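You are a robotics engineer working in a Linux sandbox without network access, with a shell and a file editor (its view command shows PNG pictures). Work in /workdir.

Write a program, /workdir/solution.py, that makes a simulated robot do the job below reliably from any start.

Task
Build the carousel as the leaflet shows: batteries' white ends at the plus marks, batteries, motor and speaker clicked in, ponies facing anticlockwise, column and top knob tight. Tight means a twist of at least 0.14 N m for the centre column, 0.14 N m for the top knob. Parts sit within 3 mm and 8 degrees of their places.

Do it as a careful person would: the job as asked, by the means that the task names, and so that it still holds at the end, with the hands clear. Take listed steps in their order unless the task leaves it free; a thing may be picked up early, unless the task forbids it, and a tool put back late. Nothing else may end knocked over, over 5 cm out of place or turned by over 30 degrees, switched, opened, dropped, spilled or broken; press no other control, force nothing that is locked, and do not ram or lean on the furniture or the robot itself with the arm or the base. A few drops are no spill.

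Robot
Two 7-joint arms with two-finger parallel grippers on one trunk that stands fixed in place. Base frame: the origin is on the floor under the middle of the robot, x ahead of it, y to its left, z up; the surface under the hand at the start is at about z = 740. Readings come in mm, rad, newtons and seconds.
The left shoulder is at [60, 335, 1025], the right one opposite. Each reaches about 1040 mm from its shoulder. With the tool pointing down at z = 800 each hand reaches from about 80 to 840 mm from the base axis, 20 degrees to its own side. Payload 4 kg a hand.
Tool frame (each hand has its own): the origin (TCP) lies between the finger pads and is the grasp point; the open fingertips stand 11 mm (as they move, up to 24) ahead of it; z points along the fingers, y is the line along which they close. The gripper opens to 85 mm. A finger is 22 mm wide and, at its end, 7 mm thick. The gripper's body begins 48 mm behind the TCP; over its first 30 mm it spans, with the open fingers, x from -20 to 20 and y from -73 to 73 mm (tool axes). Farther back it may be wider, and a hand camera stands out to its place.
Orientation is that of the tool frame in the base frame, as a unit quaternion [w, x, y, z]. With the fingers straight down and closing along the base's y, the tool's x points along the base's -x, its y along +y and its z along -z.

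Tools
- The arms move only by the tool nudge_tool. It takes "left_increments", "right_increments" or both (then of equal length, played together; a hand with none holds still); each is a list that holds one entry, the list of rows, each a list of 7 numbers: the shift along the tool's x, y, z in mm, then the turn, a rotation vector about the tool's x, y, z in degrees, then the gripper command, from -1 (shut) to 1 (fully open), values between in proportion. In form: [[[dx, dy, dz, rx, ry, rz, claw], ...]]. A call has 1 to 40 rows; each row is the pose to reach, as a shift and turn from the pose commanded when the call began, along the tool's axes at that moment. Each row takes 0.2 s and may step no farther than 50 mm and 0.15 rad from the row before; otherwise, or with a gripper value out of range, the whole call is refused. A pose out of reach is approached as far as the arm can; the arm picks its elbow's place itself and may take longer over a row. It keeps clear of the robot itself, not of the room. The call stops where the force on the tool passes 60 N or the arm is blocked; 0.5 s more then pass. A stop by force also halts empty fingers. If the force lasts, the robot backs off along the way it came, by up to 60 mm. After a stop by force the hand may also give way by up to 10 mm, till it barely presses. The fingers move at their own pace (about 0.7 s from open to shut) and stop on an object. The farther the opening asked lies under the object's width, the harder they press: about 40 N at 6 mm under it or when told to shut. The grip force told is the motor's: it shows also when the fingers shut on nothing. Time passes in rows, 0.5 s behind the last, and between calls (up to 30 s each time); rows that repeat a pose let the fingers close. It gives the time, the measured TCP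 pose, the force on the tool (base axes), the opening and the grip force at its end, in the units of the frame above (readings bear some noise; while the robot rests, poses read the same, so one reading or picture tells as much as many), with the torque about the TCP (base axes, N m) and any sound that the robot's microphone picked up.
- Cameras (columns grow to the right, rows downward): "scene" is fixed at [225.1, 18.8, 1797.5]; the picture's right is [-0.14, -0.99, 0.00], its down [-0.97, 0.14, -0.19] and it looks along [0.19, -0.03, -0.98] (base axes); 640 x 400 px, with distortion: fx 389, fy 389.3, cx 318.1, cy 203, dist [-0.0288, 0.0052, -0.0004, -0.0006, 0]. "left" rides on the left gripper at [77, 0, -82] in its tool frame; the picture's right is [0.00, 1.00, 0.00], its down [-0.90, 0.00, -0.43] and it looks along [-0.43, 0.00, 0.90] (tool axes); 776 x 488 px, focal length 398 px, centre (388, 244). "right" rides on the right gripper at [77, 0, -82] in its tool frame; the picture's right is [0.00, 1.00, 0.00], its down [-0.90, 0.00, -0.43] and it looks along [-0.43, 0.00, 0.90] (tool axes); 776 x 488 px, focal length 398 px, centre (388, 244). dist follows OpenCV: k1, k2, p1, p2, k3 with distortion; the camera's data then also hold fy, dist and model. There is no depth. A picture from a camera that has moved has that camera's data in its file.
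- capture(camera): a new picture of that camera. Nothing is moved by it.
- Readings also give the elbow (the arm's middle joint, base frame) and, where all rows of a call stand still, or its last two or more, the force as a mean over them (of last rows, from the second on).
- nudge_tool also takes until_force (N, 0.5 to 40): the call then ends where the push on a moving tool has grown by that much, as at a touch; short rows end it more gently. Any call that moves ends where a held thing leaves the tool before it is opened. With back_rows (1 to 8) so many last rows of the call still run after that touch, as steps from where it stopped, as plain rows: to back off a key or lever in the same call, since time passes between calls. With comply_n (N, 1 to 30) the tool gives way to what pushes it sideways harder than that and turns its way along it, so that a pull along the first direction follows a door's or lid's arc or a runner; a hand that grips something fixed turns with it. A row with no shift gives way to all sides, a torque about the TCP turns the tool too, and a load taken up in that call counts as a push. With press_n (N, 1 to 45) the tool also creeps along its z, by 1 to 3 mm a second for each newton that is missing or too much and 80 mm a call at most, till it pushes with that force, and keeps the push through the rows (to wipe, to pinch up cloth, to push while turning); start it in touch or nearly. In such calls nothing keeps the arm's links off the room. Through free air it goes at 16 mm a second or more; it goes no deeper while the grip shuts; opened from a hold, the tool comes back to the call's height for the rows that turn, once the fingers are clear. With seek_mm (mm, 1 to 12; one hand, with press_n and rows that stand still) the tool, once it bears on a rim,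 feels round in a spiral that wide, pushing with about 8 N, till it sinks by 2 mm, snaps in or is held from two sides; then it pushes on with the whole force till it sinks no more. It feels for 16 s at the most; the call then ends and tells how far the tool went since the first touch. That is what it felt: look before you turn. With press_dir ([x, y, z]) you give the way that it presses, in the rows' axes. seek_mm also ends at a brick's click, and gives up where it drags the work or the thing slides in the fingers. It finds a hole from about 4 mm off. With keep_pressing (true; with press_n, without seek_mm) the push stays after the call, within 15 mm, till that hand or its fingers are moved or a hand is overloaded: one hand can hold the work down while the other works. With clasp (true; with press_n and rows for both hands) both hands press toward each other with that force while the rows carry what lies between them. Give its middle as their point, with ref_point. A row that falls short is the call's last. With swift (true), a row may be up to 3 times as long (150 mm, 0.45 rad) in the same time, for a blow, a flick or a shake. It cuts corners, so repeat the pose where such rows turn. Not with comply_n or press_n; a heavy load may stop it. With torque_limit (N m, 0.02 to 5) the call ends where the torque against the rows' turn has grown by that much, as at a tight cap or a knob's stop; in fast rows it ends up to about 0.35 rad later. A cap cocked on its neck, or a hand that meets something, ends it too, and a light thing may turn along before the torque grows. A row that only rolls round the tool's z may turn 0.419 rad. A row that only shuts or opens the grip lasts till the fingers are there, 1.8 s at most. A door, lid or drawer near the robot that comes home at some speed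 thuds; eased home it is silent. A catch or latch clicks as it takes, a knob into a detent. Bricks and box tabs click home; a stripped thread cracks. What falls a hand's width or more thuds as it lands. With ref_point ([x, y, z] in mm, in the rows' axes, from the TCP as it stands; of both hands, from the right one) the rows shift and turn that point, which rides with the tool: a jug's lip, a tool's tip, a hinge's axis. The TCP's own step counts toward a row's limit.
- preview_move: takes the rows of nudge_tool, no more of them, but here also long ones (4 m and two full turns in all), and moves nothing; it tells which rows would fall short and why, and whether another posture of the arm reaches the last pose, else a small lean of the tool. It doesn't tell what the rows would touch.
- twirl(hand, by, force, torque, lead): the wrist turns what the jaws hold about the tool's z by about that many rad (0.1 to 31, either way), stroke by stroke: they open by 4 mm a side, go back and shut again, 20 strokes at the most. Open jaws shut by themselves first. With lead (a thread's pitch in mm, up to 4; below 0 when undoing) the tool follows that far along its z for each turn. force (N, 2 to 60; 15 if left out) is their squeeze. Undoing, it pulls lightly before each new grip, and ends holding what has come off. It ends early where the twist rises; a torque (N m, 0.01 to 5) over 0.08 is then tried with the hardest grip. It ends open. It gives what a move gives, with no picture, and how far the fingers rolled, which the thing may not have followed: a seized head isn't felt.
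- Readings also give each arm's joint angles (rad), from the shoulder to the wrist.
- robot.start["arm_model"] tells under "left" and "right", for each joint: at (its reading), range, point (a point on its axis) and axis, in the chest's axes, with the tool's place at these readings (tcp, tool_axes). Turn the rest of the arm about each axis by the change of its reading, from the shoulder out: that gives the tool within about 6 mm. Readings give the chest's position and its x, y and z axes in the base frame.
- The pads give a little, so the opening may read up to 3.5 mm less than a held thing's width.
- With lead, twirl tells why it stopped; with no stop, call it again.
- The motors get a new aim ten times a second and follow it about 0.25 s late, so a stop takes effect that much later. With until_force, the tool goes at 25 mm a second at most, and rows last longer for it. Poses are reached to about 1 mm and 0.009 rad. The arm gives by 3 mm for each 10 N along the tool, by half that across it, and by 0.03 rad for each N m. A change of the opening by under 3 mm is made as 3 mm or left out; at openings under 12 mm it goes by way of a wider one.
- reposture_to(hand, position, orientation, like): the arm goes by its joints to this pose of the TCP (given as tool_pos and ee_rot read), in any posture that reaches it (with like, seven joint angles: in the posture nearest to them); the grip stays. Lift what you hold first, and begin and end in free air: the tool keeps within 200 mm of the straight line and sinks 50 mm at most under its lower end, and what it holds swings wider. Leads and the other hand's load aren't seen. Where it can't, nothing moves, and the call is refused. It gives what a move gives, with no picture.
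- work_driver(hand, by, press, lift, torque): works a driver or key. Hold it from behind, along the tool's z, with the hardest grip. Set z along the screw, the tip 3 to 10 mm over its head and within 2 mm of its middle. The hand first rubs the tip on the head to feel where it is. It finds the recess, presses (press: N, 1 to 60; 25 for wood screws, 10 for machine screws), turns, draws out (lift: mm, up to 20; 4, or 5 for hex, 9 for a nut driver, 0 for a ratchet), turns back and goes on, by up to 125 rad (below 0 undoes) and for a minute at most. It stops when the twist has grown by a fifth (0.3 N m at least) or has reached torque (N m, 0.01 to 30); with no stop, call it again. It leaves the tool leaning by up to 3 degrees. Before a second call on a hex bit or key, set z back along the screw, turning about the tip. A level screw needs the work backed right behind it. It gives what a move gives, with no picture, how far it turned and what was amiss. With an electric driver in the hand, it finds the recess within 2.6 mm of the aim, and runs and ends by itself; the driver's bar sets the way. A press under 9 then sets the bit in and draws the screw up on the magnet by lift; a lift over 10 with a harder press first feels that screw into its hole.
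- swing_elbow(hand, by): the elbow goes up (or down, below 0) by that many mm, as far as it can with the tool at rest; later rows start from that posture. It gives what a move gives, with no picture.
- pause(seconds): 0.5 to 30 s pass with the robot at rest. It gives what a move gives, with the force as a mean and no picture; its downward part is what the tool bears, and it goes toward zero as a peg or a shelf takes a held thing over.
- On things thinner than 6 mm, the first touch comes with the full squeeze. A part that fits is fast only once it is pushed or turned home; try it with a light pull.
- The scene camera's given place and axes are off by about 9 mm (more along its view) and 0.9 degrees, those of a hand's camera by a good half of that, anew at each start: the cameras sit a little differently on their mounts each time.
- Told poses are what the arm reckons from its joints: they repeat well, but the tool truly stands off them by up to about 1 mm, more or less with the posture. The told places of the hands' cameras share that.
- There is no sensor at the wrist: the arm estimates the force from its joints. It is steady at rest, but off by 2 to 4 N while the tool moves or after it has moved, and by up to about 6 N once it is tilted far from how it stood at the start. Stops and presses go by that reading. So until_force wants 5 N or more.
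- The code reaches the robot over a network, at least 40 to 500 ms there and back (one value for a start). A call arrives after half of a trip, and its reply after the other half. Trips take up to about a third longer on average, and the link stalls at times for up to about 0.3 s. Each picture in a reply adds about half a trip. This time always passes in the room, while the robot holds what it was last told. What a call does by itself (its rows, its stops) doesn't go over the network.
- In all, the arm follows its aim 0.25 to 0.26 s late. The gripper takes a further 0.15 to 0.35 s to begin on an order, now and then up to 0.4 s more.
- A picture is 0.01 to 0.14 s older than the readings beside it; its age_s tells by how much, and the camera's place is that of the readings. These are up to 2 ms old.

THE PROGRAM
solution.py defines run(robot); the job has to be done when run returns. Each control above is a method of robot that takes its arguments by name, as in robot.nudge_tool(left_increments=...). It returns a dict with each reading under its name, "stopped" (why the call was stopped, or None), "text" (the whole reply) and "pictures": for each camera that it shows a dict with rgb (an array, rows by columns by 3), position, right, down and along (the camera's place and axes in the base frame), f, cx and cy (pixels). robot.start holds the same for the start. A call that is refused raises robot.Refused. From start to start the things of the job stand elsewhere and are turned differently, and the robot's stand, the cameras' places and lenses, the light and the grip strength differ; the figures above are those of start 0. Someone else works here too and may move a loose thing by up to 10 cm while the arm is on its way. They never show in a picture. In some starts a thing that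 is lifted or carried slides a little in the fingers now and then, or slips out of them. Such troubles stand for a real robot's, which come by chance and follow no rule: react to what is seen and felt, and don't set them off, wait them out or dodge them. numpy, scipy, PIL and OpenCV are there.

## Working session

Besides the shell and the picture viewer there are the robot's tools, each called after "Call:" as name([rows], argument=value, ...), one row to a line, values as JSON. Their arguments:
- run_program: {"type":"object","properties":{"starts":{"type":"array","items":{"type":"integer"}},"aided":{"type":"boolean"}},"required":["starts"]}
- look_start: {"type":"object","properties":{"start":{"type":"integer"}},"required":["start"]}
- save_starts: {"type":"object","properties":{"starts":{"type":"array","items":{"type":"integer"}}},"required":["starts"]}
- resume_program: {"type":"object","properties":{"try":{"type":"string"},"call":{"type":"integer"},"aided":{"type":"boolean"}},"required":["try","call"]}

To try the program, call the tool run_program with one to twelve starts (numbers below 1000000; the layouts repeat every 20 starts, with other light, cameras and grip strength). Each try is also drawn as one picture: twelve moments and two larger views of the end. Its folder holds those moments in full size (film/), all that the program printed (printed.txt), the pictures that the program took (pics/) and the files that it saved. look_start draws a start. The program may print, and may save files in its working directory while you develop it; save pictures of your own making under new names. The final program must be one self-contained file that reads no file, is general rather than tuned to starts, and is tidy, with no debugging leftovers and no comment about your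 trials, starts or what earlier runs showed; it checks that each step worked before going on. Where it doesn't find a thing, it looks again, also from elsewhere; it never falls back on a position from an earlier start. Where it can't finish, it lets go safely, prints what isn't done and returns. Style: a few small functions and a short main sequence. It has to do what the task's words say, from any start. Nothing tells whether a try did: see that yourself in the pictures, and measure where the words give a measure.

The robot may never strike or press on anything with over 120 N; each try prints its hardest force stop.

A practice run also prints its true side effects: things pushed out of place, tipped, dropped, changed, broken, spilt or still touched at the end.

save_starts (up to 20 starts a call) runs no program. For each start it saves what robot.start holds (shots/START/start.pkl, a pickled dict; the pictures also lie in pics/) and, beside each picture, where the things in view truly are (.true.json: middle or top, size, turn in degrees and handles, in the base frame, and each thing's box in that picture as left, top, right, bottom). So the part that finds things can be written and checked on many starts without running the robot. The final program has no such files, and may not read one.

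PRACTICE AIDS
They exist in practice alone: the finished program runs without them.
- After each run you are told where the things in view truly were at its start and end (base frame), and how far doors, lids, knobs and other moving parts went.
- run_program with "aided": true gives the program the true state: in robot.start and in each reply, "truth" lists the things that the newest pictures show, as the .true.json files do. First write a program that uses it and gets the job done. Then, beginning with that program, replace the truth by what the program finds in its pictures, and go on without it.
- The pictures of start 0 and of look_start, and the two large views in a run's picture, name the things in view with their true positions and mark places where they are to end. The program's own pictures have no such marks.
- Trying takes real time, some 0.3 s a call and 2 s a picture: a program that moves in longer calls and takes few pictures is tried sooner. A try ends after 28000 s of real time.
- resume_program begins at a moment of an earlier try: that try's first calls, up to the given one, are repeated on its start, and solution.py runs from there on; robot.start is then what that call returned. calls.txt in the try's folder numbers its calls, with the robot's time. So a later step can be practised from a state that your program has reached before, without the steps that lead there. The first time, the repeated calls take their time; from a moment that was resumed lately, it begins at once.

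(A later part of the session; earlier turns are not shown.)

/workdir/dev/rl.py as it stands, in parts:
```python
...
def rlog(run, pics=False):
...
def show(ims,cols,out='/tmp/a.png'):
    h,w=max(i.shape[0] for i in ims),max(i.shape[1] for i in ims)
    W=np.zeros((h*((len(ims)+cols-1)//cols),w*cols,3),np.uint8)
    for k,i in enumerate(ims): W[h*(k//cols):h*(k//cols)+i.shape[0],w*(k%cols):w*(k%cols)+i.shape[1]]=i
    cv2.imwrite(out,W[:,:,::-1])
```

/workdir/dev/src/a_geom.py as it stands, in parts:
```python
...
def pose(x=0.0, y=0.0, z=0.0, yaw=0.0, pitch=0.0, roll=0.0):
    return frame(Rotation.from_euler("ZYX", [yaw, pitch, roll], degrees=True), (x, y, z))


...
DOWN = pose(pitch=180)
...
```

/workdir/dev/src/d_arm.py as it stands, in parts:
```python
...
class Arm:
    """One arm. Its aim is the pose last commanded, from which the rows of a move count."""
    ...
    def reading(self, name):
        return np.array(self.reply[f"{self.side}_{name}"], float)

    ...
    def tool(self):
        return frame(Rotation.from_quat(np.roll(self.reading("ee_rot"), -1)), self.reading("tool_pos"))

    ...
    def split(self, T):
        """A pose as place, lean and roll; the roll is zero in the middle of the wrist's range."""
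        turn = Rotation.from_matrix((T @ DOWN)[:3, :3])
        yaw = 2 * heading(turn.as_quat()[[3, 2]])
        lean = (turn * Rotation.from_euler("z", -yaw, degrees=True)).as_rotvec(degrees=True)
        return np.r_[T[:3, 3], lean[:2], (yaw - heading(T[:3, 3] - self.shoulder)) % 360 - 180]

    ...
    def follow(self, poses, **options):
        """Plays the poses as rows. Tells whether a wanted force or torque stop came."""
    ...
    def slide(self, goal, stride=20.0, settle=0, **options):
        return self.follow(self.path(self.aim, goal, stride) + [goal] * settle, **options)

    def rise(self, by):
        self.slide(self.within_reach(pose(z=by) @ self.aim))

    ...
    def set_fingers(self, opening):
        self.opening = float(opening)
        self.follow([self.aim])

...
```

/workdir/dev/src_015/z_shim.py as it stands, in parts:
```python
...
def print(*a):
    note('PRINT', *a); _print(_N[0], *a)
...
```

Call:
run_program(starts=[1,2,3,4], aided=true)

```text
start 1: the program ran to its end; ended at 564 s after 269 calls; force stops 0; side effects: ca pony4 is still touched; picture: runs/016_start1/film.png
truly, at the start (base frame, mm): carousel base middle [625.0, 18.0, 768.0], turned -85.0 degrees; crown gear middle [476.0, 26.0, 748.0], turned -24.0 degrees; turntable middle [667.0, 214.0, 748.0], turned 76.0 degrees; pony middle [403.0, 296.0, 787.0], turned -54.0 degrees; pony middle [441.0, 243.0, 787.0], turned -54.0 degrees; pony middle [480.0, 189.0, 787.0], turned -54.0 degrees; pony middle [443.0, 325.0, 787.0], turned -54.0 degrees; pony middle [482.0, 272.0, 787.0], turned -54.0 degrees; pony middle [521.0, 218.0, 787.0], turned -54.0 degrees; striped canopy middle [650.0, -198.0, 760.0], turned -99.0 degrees; collar middle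 [490.0, -68.0, 744.0], turned 60.0 degrees; battery middle [480.0, -345.0, 747.0], turned 27.0 degrees; battery middle [504.0, -263.0, 747.0], turned -17.0 degrees; carousel motor middle [482.0, 94.0, 747.0], turned -47.0 degrees; speaker middle [429.0, 93.0, 746.0], turned 80.0 degrees; centre column middle [668.0, -349.0, 801.0], turned -56.0 degrees
truly, at the end (base frame, mm): carousel base middle [630.0, 23.0, 768.0], turned -84.0 degrees; turntable middle [630.0, 23.0, 778.0], turned 36.0 degrees; pony middle [403.0, 296.0, 787.0], turned -54.0 degrees; pony middle [441.0, 242.0, 787.0], turned -54.0 degrees; pony middle [679.0, 2.0, 816.0], turned 65.0 degrees; pony middle [674.0, 55.0, 816.0], turned 126.0 degrees; pony middle [625.0, 77.0, 816.0], turned -173.0 degrees; pony middle [521.0, 218.0, 787.0], turned -54.0 degrees; striped canopy middle [650.0, -198.0, 760.0], turned -99.0 degrees; collar middle [490.0, -68.0, 744.0], turned 60.0 degrees; centre column middle [630.0, 23.0, 847.0], turned -37.0 degrees; top knob middle [427.0, -268.0, 755.0], turned 85.0 degrees; pony stand middle [461.0, 257.0, 747.0], turned -54.0 degrees; cell rest middle [457.0, -145.0, 745.0], turned -90.0 degrees; leaflet middle [915.0, -37.0, 873.0], turned -88.0 degrees; bridge plate middle [547.0, -645.0, 746.0], turned -93.0 degrees
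269 Trouble: the pony met no seat.

start 2: the program ran to its end; ended at 92 s after 39 calls; force stops 0; side effects: none; picture: runs/016_start2/film.png
truly, at the start (base frame, mm): carousel base middle [614.0, -86.0, 768.0], turned -92.0 degrees; crown gear middle [482.0, -496.0, 748.0], turned 129.0 degrees; turntable middle [642.0, 117.0, 748.0], turned 18.0 degrees; pony middle [453.0, 282.0, 787.0], turned -88.0 degrees; pony middle [455.0, 216.0, 787.0], turned -88.0 degrees; pony middle [458.0, 150.0, 787.0], turned -88.0 degrees; pony middle [503.0, 284.0, 787.0], turned -88.0 degrees; pony middle [505.0, 218.0, 787.0], turned -88.0 degrees; pony middle [508.0, 152.0, 787.0], turned -88.0 degrees; striped canopy middle [652.0, -278.0, 760.0], turned 175.0 degrees; collar middle [501.0, -415.0, 744.0], turned 83.0 degrees; battery middle [438.0, 69.0, 747.0], turned 85.0 degrees; battery middle [531.0, -287.0, 747.0], turned -13.0 degrees; carousel motor middle [385.0, -185.0, 747.0], turned 13.0 degrees; speaker middle [416.0, -98.0, 746.0], turned 41.0 degrees; centre column middle [539.0, -375.0, 801.0], turned -106.0 degrees
truly, at the end (base frame, mm): carousel base middle [614.0, -86.0, 768.0], turned -92.0 degrees; crown gear middle [482.0, -496.0, 748.0], turned 129.0 degrees; turntable middle [642.0, 117.0, 748.0], turned 18.0 degrees; pony middle [453.0, 282.0, 787.0], turned -88.0 degrees; pony middle [455.0, 216.0, 787.0], turned -88.0 degrees; pony middle [458.0, 150.0, 787.0], turned -88.0 degrees; pony middle [503.0, 284.0, 787.0], turned -88.0 degrees; pony middle [505.0, 218.0, 787.0], turned -88.0 degrees; pony middle [508.0, 152.0, 787.0], turned -88.0 degrees; striped canopy middle [652.0, -278.0, 760.0], turned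 175.0 degrees; collar middle [501.0, -415.0, 744.0], turned 83.0 degrees; battery middle [438.0, 69.0, 747.0], turned 85.0 degrees; battery middle [531.0, -287.0, 747.0], turned -13.0 degrees; carousel motor middle [385.0, -185.0, 747.0], turned 13.0 degrees; speaker middle [416.0, -98.0, 746.0], turned 41.0 degrees; centre column middle [539.0, -375.0, 801.0], turned -106.0 degrees
39 TROUBLE the turntable is not where it was

start 3: the program ran to its end; ended at 1021 s after 492 calls; force stops 0; side effects: ca finial is still touched; picture: runs/016_start3/film.png
truly, at the start (base frame, mm): carousel base middle [488.0, 45.0, 768.0], turned -86.0 degrees; crown gear middle [657.0, -129.0, 748.0], turned 3.0 degrees; turntable middle [533.0, 260.0, 748.0], turned -135.0 degrees; pony middle [312.0, 308.0, 787.0], turned -90.0 degrees; pony middle [312.0, 242.0, 787.0], turned -90.0 degrees; pony middle [312.0, 176.0, 787.0], turned -90.0 degrees; pony middle [362.0, 308.0, 787.0], turned -90.0 degrees; pony middle [362.0, 242.0, 787.0], turned -90.0 degrees; pony middle [362.0, 176.0, 787.0], turned -90.0 degrees; striped canopy middle [505.0, -136.0, 760.0], turned -178.0 degrees; collar middle [622.0, -265.0, 744.0], turned -153.0 degrees; battery middle [297.0, -232.0, 747.0], turned -57.0 degrees; battery middle [651.0, 53.0, 747.0], turned -112.0 degrees; carousel motor middle [334.0, -31.0, 747.0], turned 97.0 degrees; speaker middle [323.0, 34.0, 746.0], turned -152.0 degrees; centre column middle [494.0, -248.0, 801.0], turned -55.0 degrees
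truly, at the end (base frame, mm): carousel base middle [484.0, 44.0, 768.0], turned -48.0 degrees; turntable middle [484.0, 44.0, 778.0], turned -109.0 degrees; pony middle [502.0, 95.0, 816.0], turned 161.0 degrees; pony middle [470.0, -8.0, 816.0], turned -19.0 degrees; pony middle [536.0, 57.0, 816.0], turned 101.0 degrees; pony middle [449.0, 85.0, 816.0], turned -139.0 degrees; pony middle [432.0, 30.0, 816.0], turned -79.0 degrees; pony middle [522.0, 5.0, 816.0], turned 41.0 degrees; striped canopy middle [485.0, 44.0, 872.0], turned -113.0 degrees; collar middle [484.0, 43.0, 896.0], turned -83.0 degrees; centre column middle [484.0, 44.0, 847.0], turned -9.0 degrees; top knob middle [484.0, 44.0, 915.0], turned -157.0 degrees; cell rest middle [357.0, -95.0, 745.0], turned -90.0 degrees; green plug middle [477.0, 630.0, 747.0], turned -90.0 degrees; pony stand middle [337.0, 242.0, 747.0], turned -90.0 degrees; leaflet middle [809.0, 125.0, 873.0], turned -94.0 degrees
492 Trouble: the top knob did not get tight.

start 4: the program ran to its end; ended at 201 s after 99 calls; force stops 0; side effects: none; picture: runs/016_start4/film.png
truly, at the start (base frame, mm): carousel base middle [587.0, 152.0, 768.0], turned -90.0 degrees; crown gear middle [420.0, -292.0, 748.0], turned 61.0 degrees; turntable middle [630.0, 425.0, 748.0], turned -141.0 degrees; pony middle [401.0, 461.0, 787.0], turned -112.0 degrees; pony middle [377.0, 399.0, 787.0], turned -112.0 degrees; pony middle [352.0, 338.0, 787.0], turned -112.0 degrees; pony middle [448.0, 442.0, 787.0], turned -112.0 degrees; pony middle [423.0, 381.0, 787.0], turned -112.0 degrees; pony middle [399.0, 320.0, 787.0], turned -112.0 degrees; striped canopy middle [615.0, -54.0, 760.0],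 turned 23.0 degrees; collar middle [360.0, 73.0, 744.0], turned 27.0 degrees; battery middle [357.0, 189.0, 747.0], turned -147.0 degrees; battery middle [474.0, 15.0, 747.0], turned -161.0 degrees; carousel motor middle [442.0, -67.0, 747.0], turned -116.0 degrees; speaker middle [426.0, 156.0, 746.0], turned -140.0 degrees; centre column middle [459.0, -149.0, 801.0], turned -71.0 degrees
truly, at the end (base frame, mm): carousel base middle [588.0, 152.0, 768.0], turned -90.0 degrees; crown gear middle [420.0, -292.0, 748.0], turned 61.0 degrees; turntable middle [630.0, 425.0, 748.0], turned -141.0 degrees; pony middle [401.0, 461.0, 787.0], turned -112.0 degrees; pony middle [377.0, 399.0, 787.0], turned -112.0 degrees; pony middle [352.0, 338.0, 787.0], turned -112.0 degrees; pony middle [448.0, 442.0, 787.0], turned -112.0 degrees; pony middle [423.0, 381.0, 787.0], turned -112.0 degrees; pony middle [399.0, 320.0, 787.0], turned -112.0 degrees; striped canopy middle [615.0, -54.0, 760.0], turned 23.0 degrees; collar middle [360.0, 73.0, 744.0], turned 27.0 degrees; battery middle [588.0, 195.0, 755.0], turned -89.0 degrees; battery middle [588.0, 109.0, 755.0], turned -89.0 degrees; carousel motor middle [442.0, -67.0, 747.0], turned -116.0 degrees; speaker middle [538.0, 152.0, 750.0], turned -110.0 degrees; centre column middle [459.0, -149.0, 801.0], turned -71.0 degrees
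99 Trouble: the motor is not where it was.
```

```bash
cd /workdir/runs; echo == 3; grep -v '   > stopped' 016_start3/notes.txt | awk '$1>=190' | grep -v 'sight pony\|gripped\|plan pony'| cut -c1-150; echo == 1; grep 'insert' 016_start1/notes.txt; tail -5 016_start1/notes.txt; echo == 2; cat 016_start2/notes.txt; echo == 4; grep 'insert\|missing\|plan' 016_start4/notes.txt; tail -4 016_start4/notes.txt
```

```text
== 3
 193 stroke 140.12 [ 868.2  -124.58] 873.39 twist -0.01
 197 stroke 139.80 [ 873.1  -124.83] 872.65 twist 0.00
 202 stroke 139.89 [872.8  100.38] 872.54 twist 0.02
 207 stroke 139.83 [867.3   87.18] 872.39 twist 0.09
 212 stroke 139.78 [867.   106.37] 872.30 twist 0.01
 217 stroke 140.04 [867.6   79.32] 872.13 twist 0.28
 221 sight turntable 0.93 0.91 [-0.15 -1.5   0.    0.    0.    1.44]
 221 confirm [ 0.  -0.2  0.   0.   0.   0. ] 0.83
 232 hold pony [ 0.67 -0.18 -0.   -0.17 -0.24  0.55] 0.80
 232 anchor [ 0.3  -0.29  0.    0.    0.    0.57] 0.92
 234 insert pony (0, 0) True [ 0.23 -0.54 -0.59] False z 33.71
 239 sight turntable 0.95 0.93 [-0.14  0.2   0.    0.    0.    0.03]
 239 confirm [-0.61  2.14  0.    0.    0.    2.59] 0.57
 250 hold pony [ 1.02 -0.17  0.   -0.07 -0.73  0.99] 0.70
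 250 anchor [ 0.5  -0.01  0.    0.    0.   -0.  ] 0.83
 252 insert pony (0, 0) True [ 0.78 -0.43 -0.09] False z 34.21
 257 sight turntable 0.77 0.89 [-0.33  0.14  0.    0.    0.    0.04]
 257 confirm [-0.4   1.3   0.    0.    0.    0.21] 0.58
 267 hold pony [ 0.25 -0.08  0.02  0.18 -0.84  0.1 ] 0.84
 267 anchor [ 0.23  0.23  0.    0.    0.   -0.08] 0.82
 269 insert pony (0, 0) True [ 0.92 -0.86 -0.31] False z 33.99
 274 sight turntable 0.72 0.88 [-0.31 -0.11  0.    0.    0.    0.05]
 274 confirm [ 0.08  1.04  0.    0.    0.   -0.01] 0.52
 284 hold pony [ 0.45 -0.03  0.02  0.17 -0.7   0.04] 0.86
 284 anchor [ 0.1   0.13  0.    0.    0.   -0.06] 0.81
 286 insert pony (0, 0) True [ 0.67 -0.44 -0.61] False z 33.69
 291 sight turntable 0.71 0.81 [-0.23 -0.41  0.    0.    0.    0.17]
 291 confirm [ 0.24  1.38  0.    0.    0.   -0.83] 0.55
 303 hold pony [ 0.84  0.1   0.    0.15 -0.08  0.5 ] 0.80
 303 anchor [ 0.23 -0.25  0.    0.    0.   -0.42] 0.75
 305 insert pony (0, 0) True [0.27 0.96 0.1 ] False z 34.40
 310 sight turntable 0.54 0.89 [-0.07  0.36  0.    0.    0.   -0.25]
 310 confirm [-0.25  0.96  0.    0.    0.    0.49] 0.39
 321 hold pony [ 0.21 -0.32  0.01 -0.39 -0.65 -0.59] 0.81
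 321 anchor [-0.27 -0.17  0.    0.    0.    0.44] 0.90
 323 insert pony (0, 0) True [ 1.38 -0.8  -0.11] False z 34.20
 328 sight turntable 0.42 0.75 [0.14 0.25 0.   0.   0.   0.25]
 328 confirm [ 0.24  0.31  0.    0.    0.   -1.55] 0.56
 328 plan canopy right 0.00 [ 505. -140.  794.   -0.    0.   -6.] [489.  43. 900.  -0.   0.   9.]
 332 sight turntable 0.39 0.77 [-0.11 -0.37  0.    0.    0.   -0.59]
 335 sight canopy 0.98 0.95 [ 1.5   3.73 -0.    0.    0.   -0.73]
 343 hold canopy [ 0.34 -0.06  0.26 -0.02 -0.   -0.28] 0.87
 345 insert canopy (0, 0) True [0.7  0.39 6.54] False z 111.84
 350 sight canopy 0.88 0.92 [ 0.58 -0.02  0.    0.    0.    0.28]
 350 plan collar right 0.40 [ 622. -264.  766.    0.    0.   -7.] [489.  43. 918.  -0.   0.  -6.]
 352 sight collar 0.98 0.94 [ 0.4  -0.89 -0.    0.    0.    0.  ]
 360 hold collar [-0.71 -0.13  0.01  0.    0.57  0.  ] 0.53
 360 anchor [-0.04  0.05  0.    0.    0.   -0.04] 0.88
 362 insert collar (0, 0) True [0.51 0.27 0.46] False z 152.30
 367 sight canopy 0.72 0.95 [-0.01 -0.16  0.    0.    0.    0.01]
 367 confirm [-0.94  0.32  0.    0.    0.   -0.  ] 0.70
 367 plan top knob right 0.20 [ 537. -283.  767.    0.    0.   -6.] [489.  43. 927.  -0.   0.  -6.]
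 369 sight top knob 0.81 0.65 [ 0.15  0.1  -0.    0.    0.    0.  ]
 377 hold top knob [ 0.44 -0.19 -0.    0.   -0.01  0.  ] 0.37
 377 anchor [ 0.27  0.29  0.    0.    0.   -0.05] 0.94
 379 insert top knob (0, 0) True [-0.62 -0.5   6.06] False z 165.90
 382 stroke -6.23 [932.9  -45.49] 932.99 twist 0.01
 386 stroke 139.77 [ 927.1  -124.67] 932.26 twist 0.03
 391 stroke 139.98 [931.6  104.86] 932.16 twist 0.00
 396 stroke 140.39 [927.6  107.68] 932.07 twist 0.02
 401 stroke 140.05 [927.   108.09] 931.98 twist 0.00
 405 stroke 139.77 [ 926.3  -124.53] 931.24 twist 0.02
 409 stroke 140.16 [ 930.8 -124.7] 930.51 twist 0.01
 413 stroke 140.33 [ 929.2  -124.93] 929.77 twist 0.01
 417 stroke 139.84 [ 929.1  -124.81] 929.03 twist 0.00
 421 stroke 140.07 [ 928.3  -124.71] 928.30 twist 0.03
 425 stroke 139.95 [ 927.3  -124.88] 927.56 twist 0.02
 430 stroke 139.82 [926.1  -65.19] 926.99 twist 0.12
 435 stroke 139.43 [922.   104.39] 926.89 twist 0.10
 440 stroke 139.46 [920.4  122.63] 926.85 twist 0.06
 445 stroke 139.57 [922.3 116.8] 926.78 twist 0.14
 450 stroke 139.42 [921.   121.07] 926.73 twist 0.05
 455 stroke 139.46 [922.2  117.26] 926.67 twist -0.02
 460 stroke 139.58 [920.3  119.26] 926.62 twist 0.14
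 465 stroke 139.67 [921.7  116.59] 926.55 twist 0.12
 470 stroke 140.35 [921.9  119.13] 926.49 twist 0.12
 475 stroke 139.62 [920.2 124.1] 926.45 twist 0.13
 480 stroke 139.69 [921.8  124.46] 926.41 twist 0.16
 485 stroke 139.93 [921.2  123.92] 926.36 twist 0.14
 490 stroke 139.44 [921.   121.62] 926.31 twist 0.12
 492 PRINT Trouble: the top knob did not get tight.
== 1
  54 insert battery (0, 0) True [-0.23  0.08  4.2 ] False z 12.00
  73 insert battery (0, 0) True [0.33 0.18 4.5 ] False z 12.30
  93 insert speaker (0, 0) True [ 0.14 -0.4   1.37] False z 5.37
 111 insert motor (0, 0) True [ 0.46 -0.56  1.91] False z 5.92
 133 insert crown gear (0, 0) True [ 0.26 -0.03 -0.79] False z 14.71
 153 insert turntable (0, 0) True [-0.24  0.12 -0.72] False z 29.59
 171 insert centre column (0, 0) True [-0.65 -0.57  3.57] False z 49.87
 232 insert pony (0, 0) True [ 0.79 -0.79 -0.31] False z 34.00
 250 insert pony (0, 0) True [ 0.33  0.03 -0.01] False z 34.30
 269 insert pony (0, 0) False [ 1.46 -1.95 -0.8 ] False z 33.50
 261 gripped pony 4.80
 266 hold pony [-0.13  0.26 -0.   -0.06 -0.2   0.78] 0.81
 266 anchor [0.7  0.34 0.   0.   0.   0.07] 0.79
 269 insert pony (0, 0) False [ 1.46 -1.95 -0.8 ] False z 33.50
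 269 PRINT Trouble: the pony met no seat.
== 2
  30 calib right canopy [-0.44  0.68  6.51 -0.42 -0.57  0.34] 0.90
  39 PRINT TROUBLE the turntable is not where it was
== 4
  39 missing []
  39 plan battery left 0.61 [356. 188. 767.   0.   0. -29.] [586. 194. 775.   0.   0.  15.]
  53 insert battery (0, 0) True [ 0.04 -0.06  2.6 ] False z 10.40
  60 plan battery left 0.61 [471.  15. 767.   0.   0. -32.] [586. 108. 775.   0.   0.  23.]
  72 insert battery (0, 0) True [-0.27  0.    3.9 ] False z 11.70
  79 plan speaker left 0.00 [426. 156. 771.   0.   0.  -4.] [537. 152. 775.   0.   0.  21.]
  91 insert speaker (0, 0) True [-0.08 -0.46  1.88] False z 5.88
  97 plan motor left 0.22 [443. -69. 770.   0.   0.  18.] [627. 151. 774.   0.   0.  18.]
  97 sight base 0.49 0.87 [-0.29 -0.06  0.    0.    0.    0.11]
  97 confirm [-0.21  0.15  0.    0.    0.   -0.  ] 0.76
  97 plan motor left 0.22 [443. -69. 770.   0.   0.  18.] [627. 151. 774.   0.   0.  18.]
  99 PRINT Trouble: the motor is not where it was.
```

```bash
cd /workdir/dev; cat > lg.py <<'E'
import sys
from rl import *
L=rlog(sys.argv[1]); a,b=int(sys.argv[2]),int(sys.argv[3]); names=sys.argv[4].split(',') if len(sys.argv)>4 else []
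for i,(n,kw,r) in enumerate(L):
    if i<a or i>b: continue
    if not isinstance(r,dict): print(i,n,r); continue
    tr=[(t['name'][:8],[int(x) for x in t['centre']],round(t['yaw']),t.get('tilt')) for t in r.get('truth',[]) if t['name'] in names]
    if 't' not in r or n=='capture': print(i,n,[p['file'].split('/')[-1] for p in r['pictures'].values()],tr); continue
    s='right' if 'right_increments' in kw else 'left'
    rows=kw.get(s+'_increments',[[]])[0]
    print(i,s[0],len(rows),*[f'{k[:5]}={v}' for k,v in kw.items() if 'incr' not in k],'STOP' if r['stopped'] else '',np.array(r[s+'_tool_pos']),'j7',round(np.degrees(r[s+'_joint angles'][6])),'w',r[s+'_grip_width'],r[s+'_grasp_force'],'F',r[s+'_contact_force'],'M',r[s+'_moment'][2],*tr)
E
python3 lg.py 016_start3 415 450 'top knob,carousel base'; python3 lg.py 016_start1 266 269; python3 lg.py 016_start2 30 39; python3 lg.py 016_start4 97 99
```

```text
415 r 1  [487.9  42.5 930. ] j7 111 w 22.1 29.6 F [-1.2, 0.5, 1.7] M 0.2 ('carousel', [489, 43, 768], -85, 0)
416 r 39 torqu=0.22  [489.5  41.5 929.1] j7 -124 w 22.1 29.9 F [-1.7, -0.7, 8.2] M 0.12 ('carousel', [489, 43, 768], -85, 0)
417 r 1  [489.6  41.4 929.1] j7 -124 w 29.9 0.0 F [-0.8, 0.7, 0.3] M 0.12 ('carousel', [489, 43, 768], -85, 0)
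418 r 36  [488.3  42.5 929.2] j7 112 w 29.9 0.1 F [-0.6, 1.0, 1.1] M 0.22 ('carousel', [489, 43, 768], -85, 0)
419 r 1  [488.3  42.6 929.4] j7 111 w 22.1 29.8 F [-0.3, 0.9, 0.8] M 0.23 ('carousel', [489, 43, 768], -85, 0)
420 r 39 torqu=0.22  [489.1  41.8 928.3] j7 -124 w 22.1 29.6 F [0.4, -2.0, 8.4] M 0.17 ('carousel', [489, 43, 768], -85, 0)
421 r 1  [489.1  41.7 928.3] j7 -124 w 29.9 0.1 F [0.9, -0.3, 1.3] M 0.14 ('carousel', [489, 43, 768], -85, 0)
422 r 36  [488.3  42.5 928. ] j7 112 w 29.9 0.0 F [0.9, -0.5, 1.4] M 0.33 ('carousel', [489, 43, 768], -85, 0)
423 r 1  [488.3  42.6 928.1] j7 112 w 21.6 29.7 F [0.9, -0.3, 1.8] M 0.32 ('carousel', [489, 43, 768], -85, 0)
424 r 39 torqu=0.22  [489.3  42.1 927.3] j7 -123 w 21.6 30.2 F [-2.3, -0.6, 7.2] M 0.19 ('carousel', [489, 43, 768], -85, 0)
425 r 1  [489.3  42.  927.3] j7 -123 w 30.8 0.0 F [-1.6, 1.3, 0.1] M 0.17 ('carousel', [489, 43, 768], -85, 0)
426 r 36  [488.1  42.6 927.8] j7 113 w 30.8 0.0 F [-0.2, 1.0, 1.4] M 0.31 ('carousel', [489, 43, 768], -85, 0)
427 r 1  [488.2  42.7 928.2] j7 112 w 21.6 29.9 F [0.0, 1.1, 1.8] M 0.18 ('carousel', [489, 43, 768], -85, 0)
428 r 39 torqu=0.22 STOP [489.8  42.5 926.9] j7 -56 w 22.1 30.0 F [0.6, 0.8, 1.7] M -0.04 ('carousel', [489, 43, 768], -82, 0)
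429 r 7  [490.9  41.8 926.1] j7 -69 w 21.6 29.4 F [-0.9, -0.3, 8.1] M 0.36 ('carousel', [489, 43, 768], -83, 0)
430 r 1  [490.9  41.6 926.1] j7 -69 w 30.8 0.0 F [-0.5, 1.4, 1.7] M 0.24 ('carousel', [489, 43, 768], -83, 0)
431 r 28  [487.7  42.8 922.7] j7 112 w 30.8 0.1 F [-0.6, 0.9, 0.6] M 0.26 ('carousel', [489, 43, 768], -83, 0)
432 r 1  [487.7  42.8 922.8] j7 112 w 21.6 29.6 F [-0.4, 0.5, 0.8] M 0.25 ('carousel', [489, 43, 768], -83, 0)
433 r 39 torqu=0.22 STOP [488.3  43.1 921.9] j7 94 w 21.6 29.3 F [-2.5, 0.6, 1.2] M 0.11 ('carousel', [489, 43, 768], -82, 0)
434 r 7  [488.9  42.7 922. ] j7 81 w 21.6 29.5 F [-0.9, -0.2, 9.7] M 0.31 ('carousel', [489, 43, 768], -82, 0)
435 r 1  [488.9  42.7 922. ] j7 81 w 30.8 0.0 F [-0.2, 1.4, 2.1] M 0.21 ('carousel', [489, 43, 768], -82, 0)
436 r 7  [488.1  42.8 921.7] j7 113 w 30.8 0.0 F [-0.7, 1.5, 0.2] M 0.12 ('carousel', [489, 43, 768], -82, 0)
437 r 1  [488.1  42.8 921.8] j7 113 w 22.1 29.5 F [-0.6, 1.3, 0.6] M 0.08 ('carousel', [489, 43, 768], -82, 0)
438 r 39 torqu=0.22 STOP [488.4  42.8 921.5] j7 111 w 21.6 29.4 F [-1.9, -0.7, 1.5] M 0.0 ('carousel', [488, 43, 768], -78, 0)
439 r 7  [489.   42.7 920.4] j7 98 w 22.1 29.7 F [-1.8, -1.6, 7.3] M 0.21 ('carousel', [488, 43, 768], -78, 0)
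440 r 1  [489.   42.6 920.4] j7 98 w 30.4 0.1 F [-0.2, 0.4, 1.0] M 0.15 ('carousel', [488, 43, 768], -78, 0)
441 r 5  [487.9  42.7 923.1] j7 114 w 30.4 0.0 F [-1.4, 0.4, 1.6] M 0.24 ('carousel', [488, 43, 768], -78, 0)
442 r 1  [487.9  42.9 923.4] j7 114 w 22.1 29.9 F [-1.0, 0.7, 1.6] M 0.23 ('carousel', [488, 43, 768], -78, 0)
443 r 39 torqu=0.22 STOP [488.6  42.7 922.5] j7 106 w 21.6 30.4 F [-0.1, 0.9, 1.8] M 0.13 ('carousel', [488, 43, 768], -78, 0)
444 r 7  [489.9  42.3 922.3] j7 93 w 22.1 29.9 F [0.7, -2.4, 7.1] M 0.35 ('carousel', [488, 43, 768], -78, 0)
445 r 1  [489.8  42.2 922.3] j7 93 w 30.4 0.1 F [-0.6, 0.0, 0.5] M 0.21 ('carousel', [488, 43, 768], -78, 0)
446 r 5  [487.4  42.7 922.3] j7 114 w 30.4 0.1 F [0.9, 1.5, 1.8] M 0.15 ('carousel', [488, 43, 768], -78, 0)
447 r 1  [487.3  42.5 922.4] j7 114 w 22.1 29.5 F [-0.2, -0.8, 1.2] M 0.0 ('carousel', [488, 43, 768], -78, 0)
448 r 39 torqu=0.22 STOP [487.7  42.6 921.8] j7 110 w 21.6 30.1 F [-2.2, 0.3, 2.5] M 0.08 ('carousel', [488, 43, 768], -73, 0)
449 r 7  [488.4  42.8 920.9] j7 98 w 22.1 29.5 F [-0.2, 2.0, 6.2] M 0.36 ('carousel', [488, 43, 768], -73, 0)
450 r 1  [488.4  42.8 921. ] j7 98 w 30.4 0.0 F [0.3, 3.1, 0.8] M 0.31 ('carousel', [488, 43, 768], -73, 0)
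266 capture ['305_left.png'] []
267 l 4  [624.   78.1 880.4] j7 40 w 4.8 22.6 F [-0.6, 0.3, 1.4] M -0.01
268 l 12 until=10  [625.7  75.8 865.6] j7 40 w 4.8 22.1 F [-2.4, 0.9, 10.8] M 0.09
269 l 1  [625.6  75.5 865.7] j7 40 w 4.8 22.8 F [-0.5, 0.2, 1.3] M 0.1
30 capture ['038_right.png'] []
31 r 27  [ 370.6 -558.8 1030.5] j7 -6 w 85.2 0.0 F [1.4, -0.8, -1.0] M 0.05
32 l 31  [665.2 125.1 889.4] j7 128 w 85.2 0.0 F [-2.4, 1.1, -0.4] M 0.07
33 capture ['043_left.png'] []
34 l 15  [640.  136.  929.7] j7 47 w 85.2 0.2 F [-2.6, -0.9, -0.9] M 0.01
35 capture ['045_left.png'] []
36 l 15  [630.2 109.5 890. ] j7 -36 w 85.2 0.1 F [-2.5, 0.6, 2.1] M 0.16
37 capture ['048_left.png'] []
38 l 15  [656.7 100.3 929.8] j7 -122 w 85.2 0.0 F [-2.9, 1.9, -0.2] M 0.08
39 capture ['050_left.png'] []
97 capture ['119_left.png'] []
98 l 10  [447.1 -71.8 824.9] j7 -4 w 70.4 0.0 F [-0.9, 0.2, -0.7] M -0.04
99 capture ['121_left.png'] []
```

```bash
cd /workdir/dev; cat > /tmp/exp.py <<'E'

def run(robot):
    robot.start.setdefault("arm_model", {s: {"point": [[0,0,0],[60,335*k,0]]} for s,k in (("left",1),("right",-1))})
    arm = Arm(robot, "right"); arm.opening = 0
    left = Arm(robot, "left")
    left.slide(pose(488,260,1010,yaw=90)@DOWN@pose(pitch=50), settle=2)
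    robot.capture(camera='left')
    axis = pose(*arm.tool[:3,3])
    def st(t): print(t, arm.split(arm.tool)[[2,5]], round(arm.split(arm.aim)[5]), arm.width, arm.reading('contact_force')[2], arm.reading('moment')[2], [(t['name'][:4],round(t['yaw'])) for t in arm.reply.get('truth',[]) if t['name'] in('top knob','turntable')])
    start = pose(z=-5) @ arm.aim
    P = lambda a: axis @ pose(z=-a/360, yaw=-a) @ inv(axis) @ start
    arm.follow([P(a) for a in range(0,161,8)], torque_limit=2); st('pre')
    for a in range(164, 240, 4):
        arm.follow([P(a)], torque_limit=2); st(a)
    for k in range(3):
        arm.follow([arm.aim]); st('still')
    arm.set_fingers(30); st('open')
    arm.rise(80)
E
cd src; cat a_geom.py b_models.py c_vision.py d_arm.py /tmp/exp.py z_shim.py > /workdir/solution.py
```

```text
(no output)
```

Call:
resume_program(try="016_start3", call=427, aided=true)

```text
start 3: the program ran to its end; ended at 937 s after 27 calls; force stops 0; side effects: none; picture: runs/017_start3/film.png
truly, at the start (base frame, mm): carousel base middle [488.0, 45.0, 768.0], turned -86.0 degrees; crown gear middle [657.0, -129.0, 748.0], turned 3.0 degrees; turntable middle [533.0, 260.0, 748.0], turned -135.0 degrees; pony middle [312.0, 308.0, 787.0], turned -90.0 degrees; pony middle [312.0, 242.0, 787.0], turned -90.0 degrees; pony middle [312.0, 176.0, 787.0], turned -90.0 degrees; pony middle [362.0, 308.0, 787.0], turned -90.0 degrees; pony middle [362.0, 242.0, 787.0], turned -90.0 degrees; pony middle [362.0, 176.0, 787.0], turned -90.0 degrees; striped canopy middle [505.0, -136.0, 760.0], turned -178.0 degrees; collar middle [622.0, -265.0, 744.0], turned -153.0 degrees; battery middle [297.0, -232.0, 747.0], turned -57.0 degrees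; battery middle [651.0, 53.0, 747.0], turned -112.0 degrees; carousel motor middle [334.0, -31.0, 747.0], turned 97.0 degrees; speaker middle [323.0, 34.0, 746.0], turned -152.0 degrees; centre column middle [494.0, -248.0, 801.0], turned -55.0 degrees
truly, at the end (base frame, mm): carousel base middle [489.0, 43.0, 768.0], turned -85.0 degrees; turntable middle [489.0, 43.0, 778.0], turned -146.0 degrees; pony middle [533.0, 73.0, 816.0], turned 125.0 degrees; pony middle [485.0, 97.0, 816.0], turned -175.0 degrees; pony middle [440.0, 66.0, 816.0], turned -115.0 degrees; striped canopy middle [489.0, 42.0, 872.0], turned -149.0 degrees; collar middle [488.0, 42.0, 896.0], turned -119.0 degrees; top knob middle [489.0, 43.0, 915.0], turned -178.0 degrees; pony stand middle [337.0, 242.0, 747.0], turned -90.0 degrees; cell rest middle [357.0, -95.0, 745.0], turned -90.0 degrees; leaflet middle [809.0, 125.0, 873.0], turned -94.0 degrees
3 pre [927.8 -19.9] -20 21.6 7.3 0.17 [('turn', -145)]
4 164 [927.8  -23.62] -24 21.6 8.9 0.1 [('turn', -145)]
5 168 [927.7  -27.66] -28 21.6 8.1 0.17 [('turn', -145)]
6 172 [927.7  -31.45] -32 21.6 8.7 0.21 [('turn', -145)]
7 176 [927.7  -35.71] -36 21.6 8.6 0.39 [('turn', -145)]
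8 180 [927.7  -39.49] -40 21.6 9.5 0.4 [('turn', -145)]
9 184 [927.6  -43.27] -44 21.6 9.6 0.38 [('turn', -145)]
10 188 [927.5  -47.38] -48 21.6 8.4 0.33 [('turn', -145)]
11 192 [927.3  -51.41] -52 22.1 7.7 0.29 [('turn', -145)]
12 196 [927.3  -55.48] -56 22.1 7.4 0.4 [('turn', -146)]
13 200 [927.1  -59.29] -60 22.1 6.5 0.38 [('turn', -146)]
14 204 [926.9  -63.64] -64 21.6 6.8 0.52 [('turn', -146)]
15 208 [926.4  -67.53] -68 21.6 6.7 0.51 [('turn', -146)]
16 212 [926.3  -71.55] -72 21.6 7.6 0.37 [('turn', -146)]
17 216 [926.2  -75.29] -76 21.6 7.1 0.47 [('turn', -146)]
18 220 [926.   -79.46] -80 22.1 7.8 0.29 [('turn', -146)]
19 224 [926.   -83.76] -84 22.1 4.5 0.34 [('turn', -146)]
20 228 [925.9  -87.62] -88 22.1 5.1 0.25 [('turn', -146)]
21 232 [925.7  -91.88] -92 21.6 4.8 0.39 [('turn', -146)]
22 236 [925.6  -95.55] -96 21.6 7.2 0.29 [('turn', -146)]
23 still [925.6  -95.72] -96 21.6 7.1 0.24 [('turn', -146)]
24 still [925.6  -95.72] -96 21.6 7.1 0.22 [('turn', -146)]
25 still [925.6  -95.72] -96 21.6 7.1 0.21 [('turn', -146)]
26 open [925.6  -95.82] -96 30.8 2.8 0.14 [('turn', -146)]
```

```bash
cd /workdir/dev; python3 -c "
from rl import *
show([cv2.imread('/workdir/runs/'+f)[:,:,::-1] for f in ('016_start2/pics/043_left.png','016_start2/pics/050_left.png','016_start4/pics/121_left.png',glob.glob('/workdir/runs/017_start3/pics/*left.png')[-1][14:])],2)"; cut -c1-120 /workdir/runs/017_start3/notes.txt
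```

```text
   3 PRINT pre [927.8 -19.9] -20 21.60 7.30 0.17 [('turn', -145)]
   4 PRINT 164 [927.8  -23.62] -24 21.60 8.90 0.10 [('turn', -145)]
   5 PRINT 168 [927.7  -27.66] -28 21.60 8.10 0.17 [('turn', -145)]
   6 PRINT 172 [927.7  -31.45] -32 21.60 8.70 0.21 [('turn', -145)]
   7 PRINT 176 [927.7  -35.71] -36 21.60 8.60 0.39 [('turn', -145)]
   8 PRINT 180 [927.7  -39.49] -40 21.60 9.50 0.40 [('turn', -145)]
   9 PRINT 184 [927.6  -43.27] -44 21.60 9.60 0.38 [('turn', -145)]
  10 PRINT 188 [927.5  -47.38] -48 21.60 8.40 0.33 [('turn', -145)]
  11 PRINT 192 [927.3  -51.41] -52 22.10 7.70 0.29 [('turn', -145)]
  12 PRINT 196 [927.3  -55.48] -56 22.10 7.40 0.40 [('turn', -146)]
  13 PRINT 200 [927.1  -59.29] -60 22.10 6.50 0.38 [('turn', -146)]
  14 PRINT 204 [926.9  -63.64] -64 21.60 6.80 0.52 [('turn', -146)]
  15 PRINT 208 [926.4  -67.53] -68 21.60 6.70 0.51 [('turn', -146)]
  16 PRINT 212 [926.3  -71.55] -72 21.60 7.60 0.37 [('turn', -146)]
  17 PRINT 216 [926.2  -75.29] -76 21.60 7.10 0.47 [('turn', -146)]
  18 PRINT 220 [926.   -79.46] -80 22.10 7.80 0.29 [('turn', -146)]
  19 PRINT 224 [926.   -83.76] -84 22.10 4.50 0.34 [('turn', -146)]
  20 PRINT 228 [925.9  -87.62] -88 22.10 5.10 0.25 [('turn', -146)]
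  21 PRINT 232 [925.7  -91.88] -92 21.60 4.80 0.39 [('turn', -146)]
  22 PRINT 236 [925.6  -95.55] -96 21.60 7.20 0.29 [('turn', -146)]
  23 PRINT still [925.6  -95.72] -96 21.60 7.10 0.24 [('turn', -146)]
  24 PRINT still [925.6  -95.72] -96 21.60 7.10 0.22 [('turn', -146)]
  25 PRINT still [925.6  -95.72] -96 21.60 7.10 0.21 [('turn', -146)]
  26 PRINT open [925.6  -95.82] -96 30.80 2.80 0.14 [('turn', -146)]
```

View /tmp/a.png

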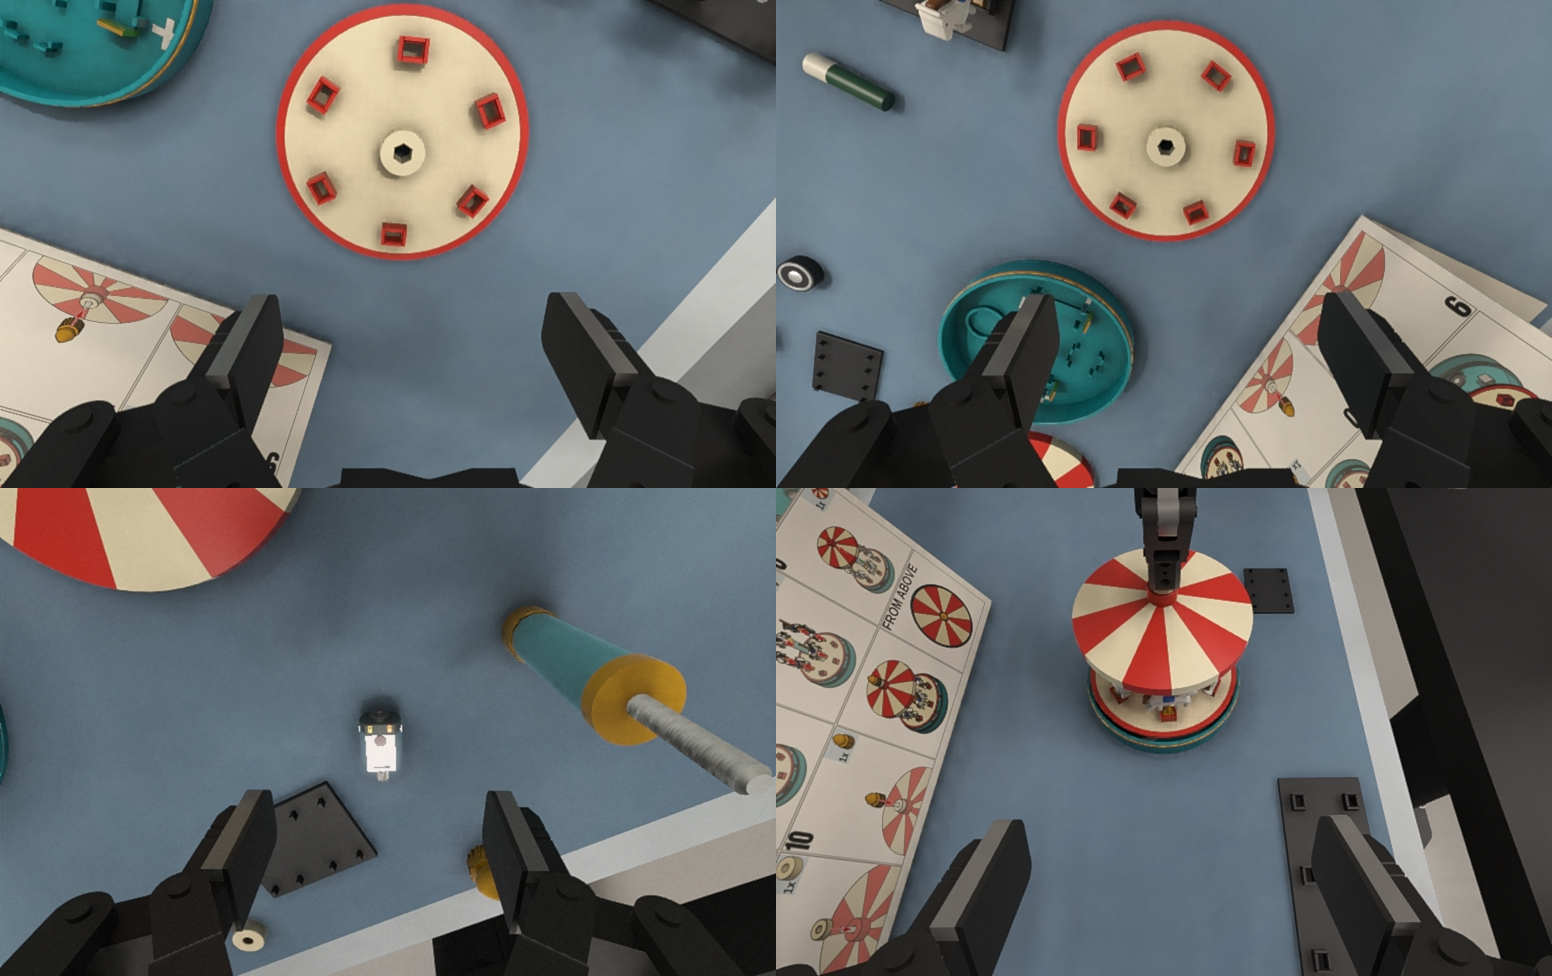

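```bash
cd /workdir/dev; cat > /tmp/exp.py <<'E'

def run(robot):
    robot.start.setdefault("arm_model", {s: {"point": [[0,0,0],[60,335*k,0]]} for s,k in (("left",1),("right",-1))})
    arm = Arm(robot, "right"); arm.set_fingers(50); home = arm.aim
    arm.rise(60)
    left = Arm(robot, "left")
    left.slide(pose(488,260,1010,yaw=90)@DOWN@pose(pitch=50), settle=2)
    robot.capture(camera='left')
    arm.slide(home, settle=1); arm.set_fingers(0)
    axis = pose(*arm.tool[:3,3])
    def st(t): print(t, arm.split(arm.tool)[[2,5]], arm.reading('grasp_force'), arm.reading('contact_force')[2], arm.reading('moment')[2], [(t['name'][:4],round(t['yaw'])) for t in arm.reply.get('truth',[]) if t['name'] in('top knob','turntable')])
    def turn(angles, d=5):
        start = pose(z=-d) @ arm.aim
        arm.follow([start] + [axis @ pose(z=-a/360, yaw=-a) @ inv(axis) @ start for a in angles], torque_limit=2); st('turned')
        m = arm.reading('moment')[2]
        arm.set_fingers(30); st('open %.2f' % (m - arm.reading('moment')[2]))
        arm.slide(pose(z=927.7-arm.aim[2,3]) @ arm.aim)
    turn(range(0,161,8))
    for k in range(4):
        arm.set_fingers(0); turn([0, 4])
    for k in range(3):
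        arm.set_fingers(17.5); turn([0, 8, 16])
    for k in range(3):
        arm.set_fingers(0); turn([0, 8, 16])
    arm.rise(80)
E
cd src; cat a_geom.py b_models.py c_vision.py d_arm.py /tmp/exp.py z_shim.py > /workdir/solution.py
```

```text
(no output)
```

Call:
resume_program(try="016_start3", call=427, aided=true)

```text
start 3: the program ran to its end; ended at 975 s after 50 calls; force stops 0; side effects: none; picture: runs/018_start3/film.png
truly, at the start (base frame, mm): carousel base middle [488.0, 45.0, 768.0], turned -86.0 degrees; crown gear middle [657.0, -129.0, 748.0], turned 3.0 degrees; turntable middle [533.0, 260.0, 748.0], turned -135.0 degrees; pony middle [312.0, 308.0, 787.0], turned -90.0 degrees; pony middle [312.0, 242.0, 787.0], turned -90.0 degrees; pony middle [312.0, 176.0, 787.0], turned -90.0 degrees; pony middle [362.0, 308.0, 787.0], turned -90.0 degrees; pony middle [362.0, 242.0, 787.0], turned -90.0 degrees; pony middle [362.0, 176.0, 787.0], turned -90.0 degrees; striped canopy middle [505.0, -136.0, 760.0], turned -178.0 degrees; collar middle [622.0, -265.0, 744.0], turned -153.0 degrees; battery middle [297.0, -232.0, 747.0], turned -57.0 degrees; battery middle [651.0, 53.0, 747.0], turned -112.0 degrees; carousel motor middle [334.0, -31.0, 747.0], turned 97.0 degrees; speaker middle [323.0, 34.0, 746.0], turned -152.0 degrees; centre column middle [494.0, -248.0, 801.0], turned -55.0 degrees
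truly, at the end (base frame, mm): carousel base middle [489.0, 43.0, 768.0], turned -85.0 degrees; turntable middle [489.0, 43.0, 778.0], turned -145.0 degrees; pony middle [533.0, 73.0, 816.0], turned 125.0 degrees; pony middle [485.0, 97.0, 816.0], turned -175.0 degrees; pony middle [440.0, 66.0, 816.0], turned -115.0 degrees; striped canopy middle [489.0, 42.0, 872.0], turned -147.0 degrees; collar middle [489.0, 42.0, 896.0], turned -117.0 degrees; top knob middle [489.0, 43.0, 915.0], turned -176.0 degrees; pony stand middle [337.0, 242.0, 747.0], turned -90.0 degrees; cell rest middle [357.0, -95.0, 745.0], turned -90.0 degrees; leaflet middle [809.0, 125.0, 873.0], turned -94.0 degrees
7 turned [927.5  -19.55] 29.3 8.0 0.24 [('turn', -145), ('top ', -144)]
8 open 0.04 [927.5  -19.54] 0.2 1.7 0.2 [('turn', -145), ('top ', -144)]
11 turned [927.6  -23.71] 29.2 7.5 0.36 [('turn', -145), ('top ', -148)]
12 open 0.09 [927.6  -23.83] 0.1 2.0 0.27 [('turn', -145), ('top ', -148)]
15 turned [927.6  -27.89] 29.6 9.5 0.15 [('turn', -145), ('top ', -152)]
16 open 0.11 [927.6  -27.89] 0.0 1.9 0.04 [('turn', -145), ('top ', -152)]
19 turned [927.7  -31.69] 29.2 9.1 0.3 [('turn', -145), ('top ', -155)]
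20 open 0.15 [927.7  -31.81] 0.0 1.1 0.15 [('turn', -145), ('top ', -156)]
23 turned [927.7  -35.61] 30.3 9.6 0.22 [('turn', -145), ('top ', -159)]
24 open 0.17 [927.7  -35.72] 0.0 1.7 0.05 [('turn', -145), ('top ', -159)]
27 turned [926.   -51.74] 14.0 6.0 0.26 [('turn', -145), ('top ', -159)]
28 open 0.08 [925.9  -51.85] 0.0 2.0 0.18 [('turn', -145), ('top ', -159)]
31 turned [926.6  -68.02] 15.4 6.9 0.33 [('turn', -145), ('top ', -160)]
32 open 0.09 [926.6  -68.02] 0.0 1.4 0.24 [('turn', -145), ('top ', -160)]
35 turned [926.1  -83.91] 16.3 6.1 0.17 [('turn', -145), ('top ', -161)]
36 open 0.12 [926.1  -83.91] 0.0 1.2 0.05 [('turn', -145), ('top ', -161)]
39 turned [926.9 -99.5] 29.3 7.9 0.19 [('turn', -145), ('top ', -169)]
40 open 0.18 [926.9 -99.5] 0.1 1.1 0.01 [('turn', -145), ('top ', -169)]
43 turned [ 927.3  -115.33] 29.8 6.2 0.37 [('turn', -145), ('top ', -173)]
44 open 0.22 [ 927.2 -115.4] 0.0 0.5 0.15 [('turn', -145), ('top ', -173)]
47 turned [ 927.7  -131.48] 29.0 8.7 0.4 [('turn', -145), ('top ', -176)]
48 open 0.15 [ 927.7  -131.48] 0.0 2.1 0.25 [('turn', -145), ('top ', -176)]
```

```bash
head -4 /workdir/runs/018_start3/notes.txt | cut -c1-120
```

```text
   7 PRINT turned [927.5  -19.55] 29.3 8.00 0.24 [('turn', -145), ('top ', -144)]
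   8 PRINT open 0.04 [927.5  -19.54] 0.2 1.70 0.20 [('turn', -145), ('top ', -144)]
  11 PRINT turned [927.6  -23.71] 29.2 7.50 0.36 [('turn', -145), ('top ', -148)]
  12 PRINT open 0.09 [927.6  -23.83] 0.1 2.00 0.27 [('turn', -145), ('top ', -148)]
```

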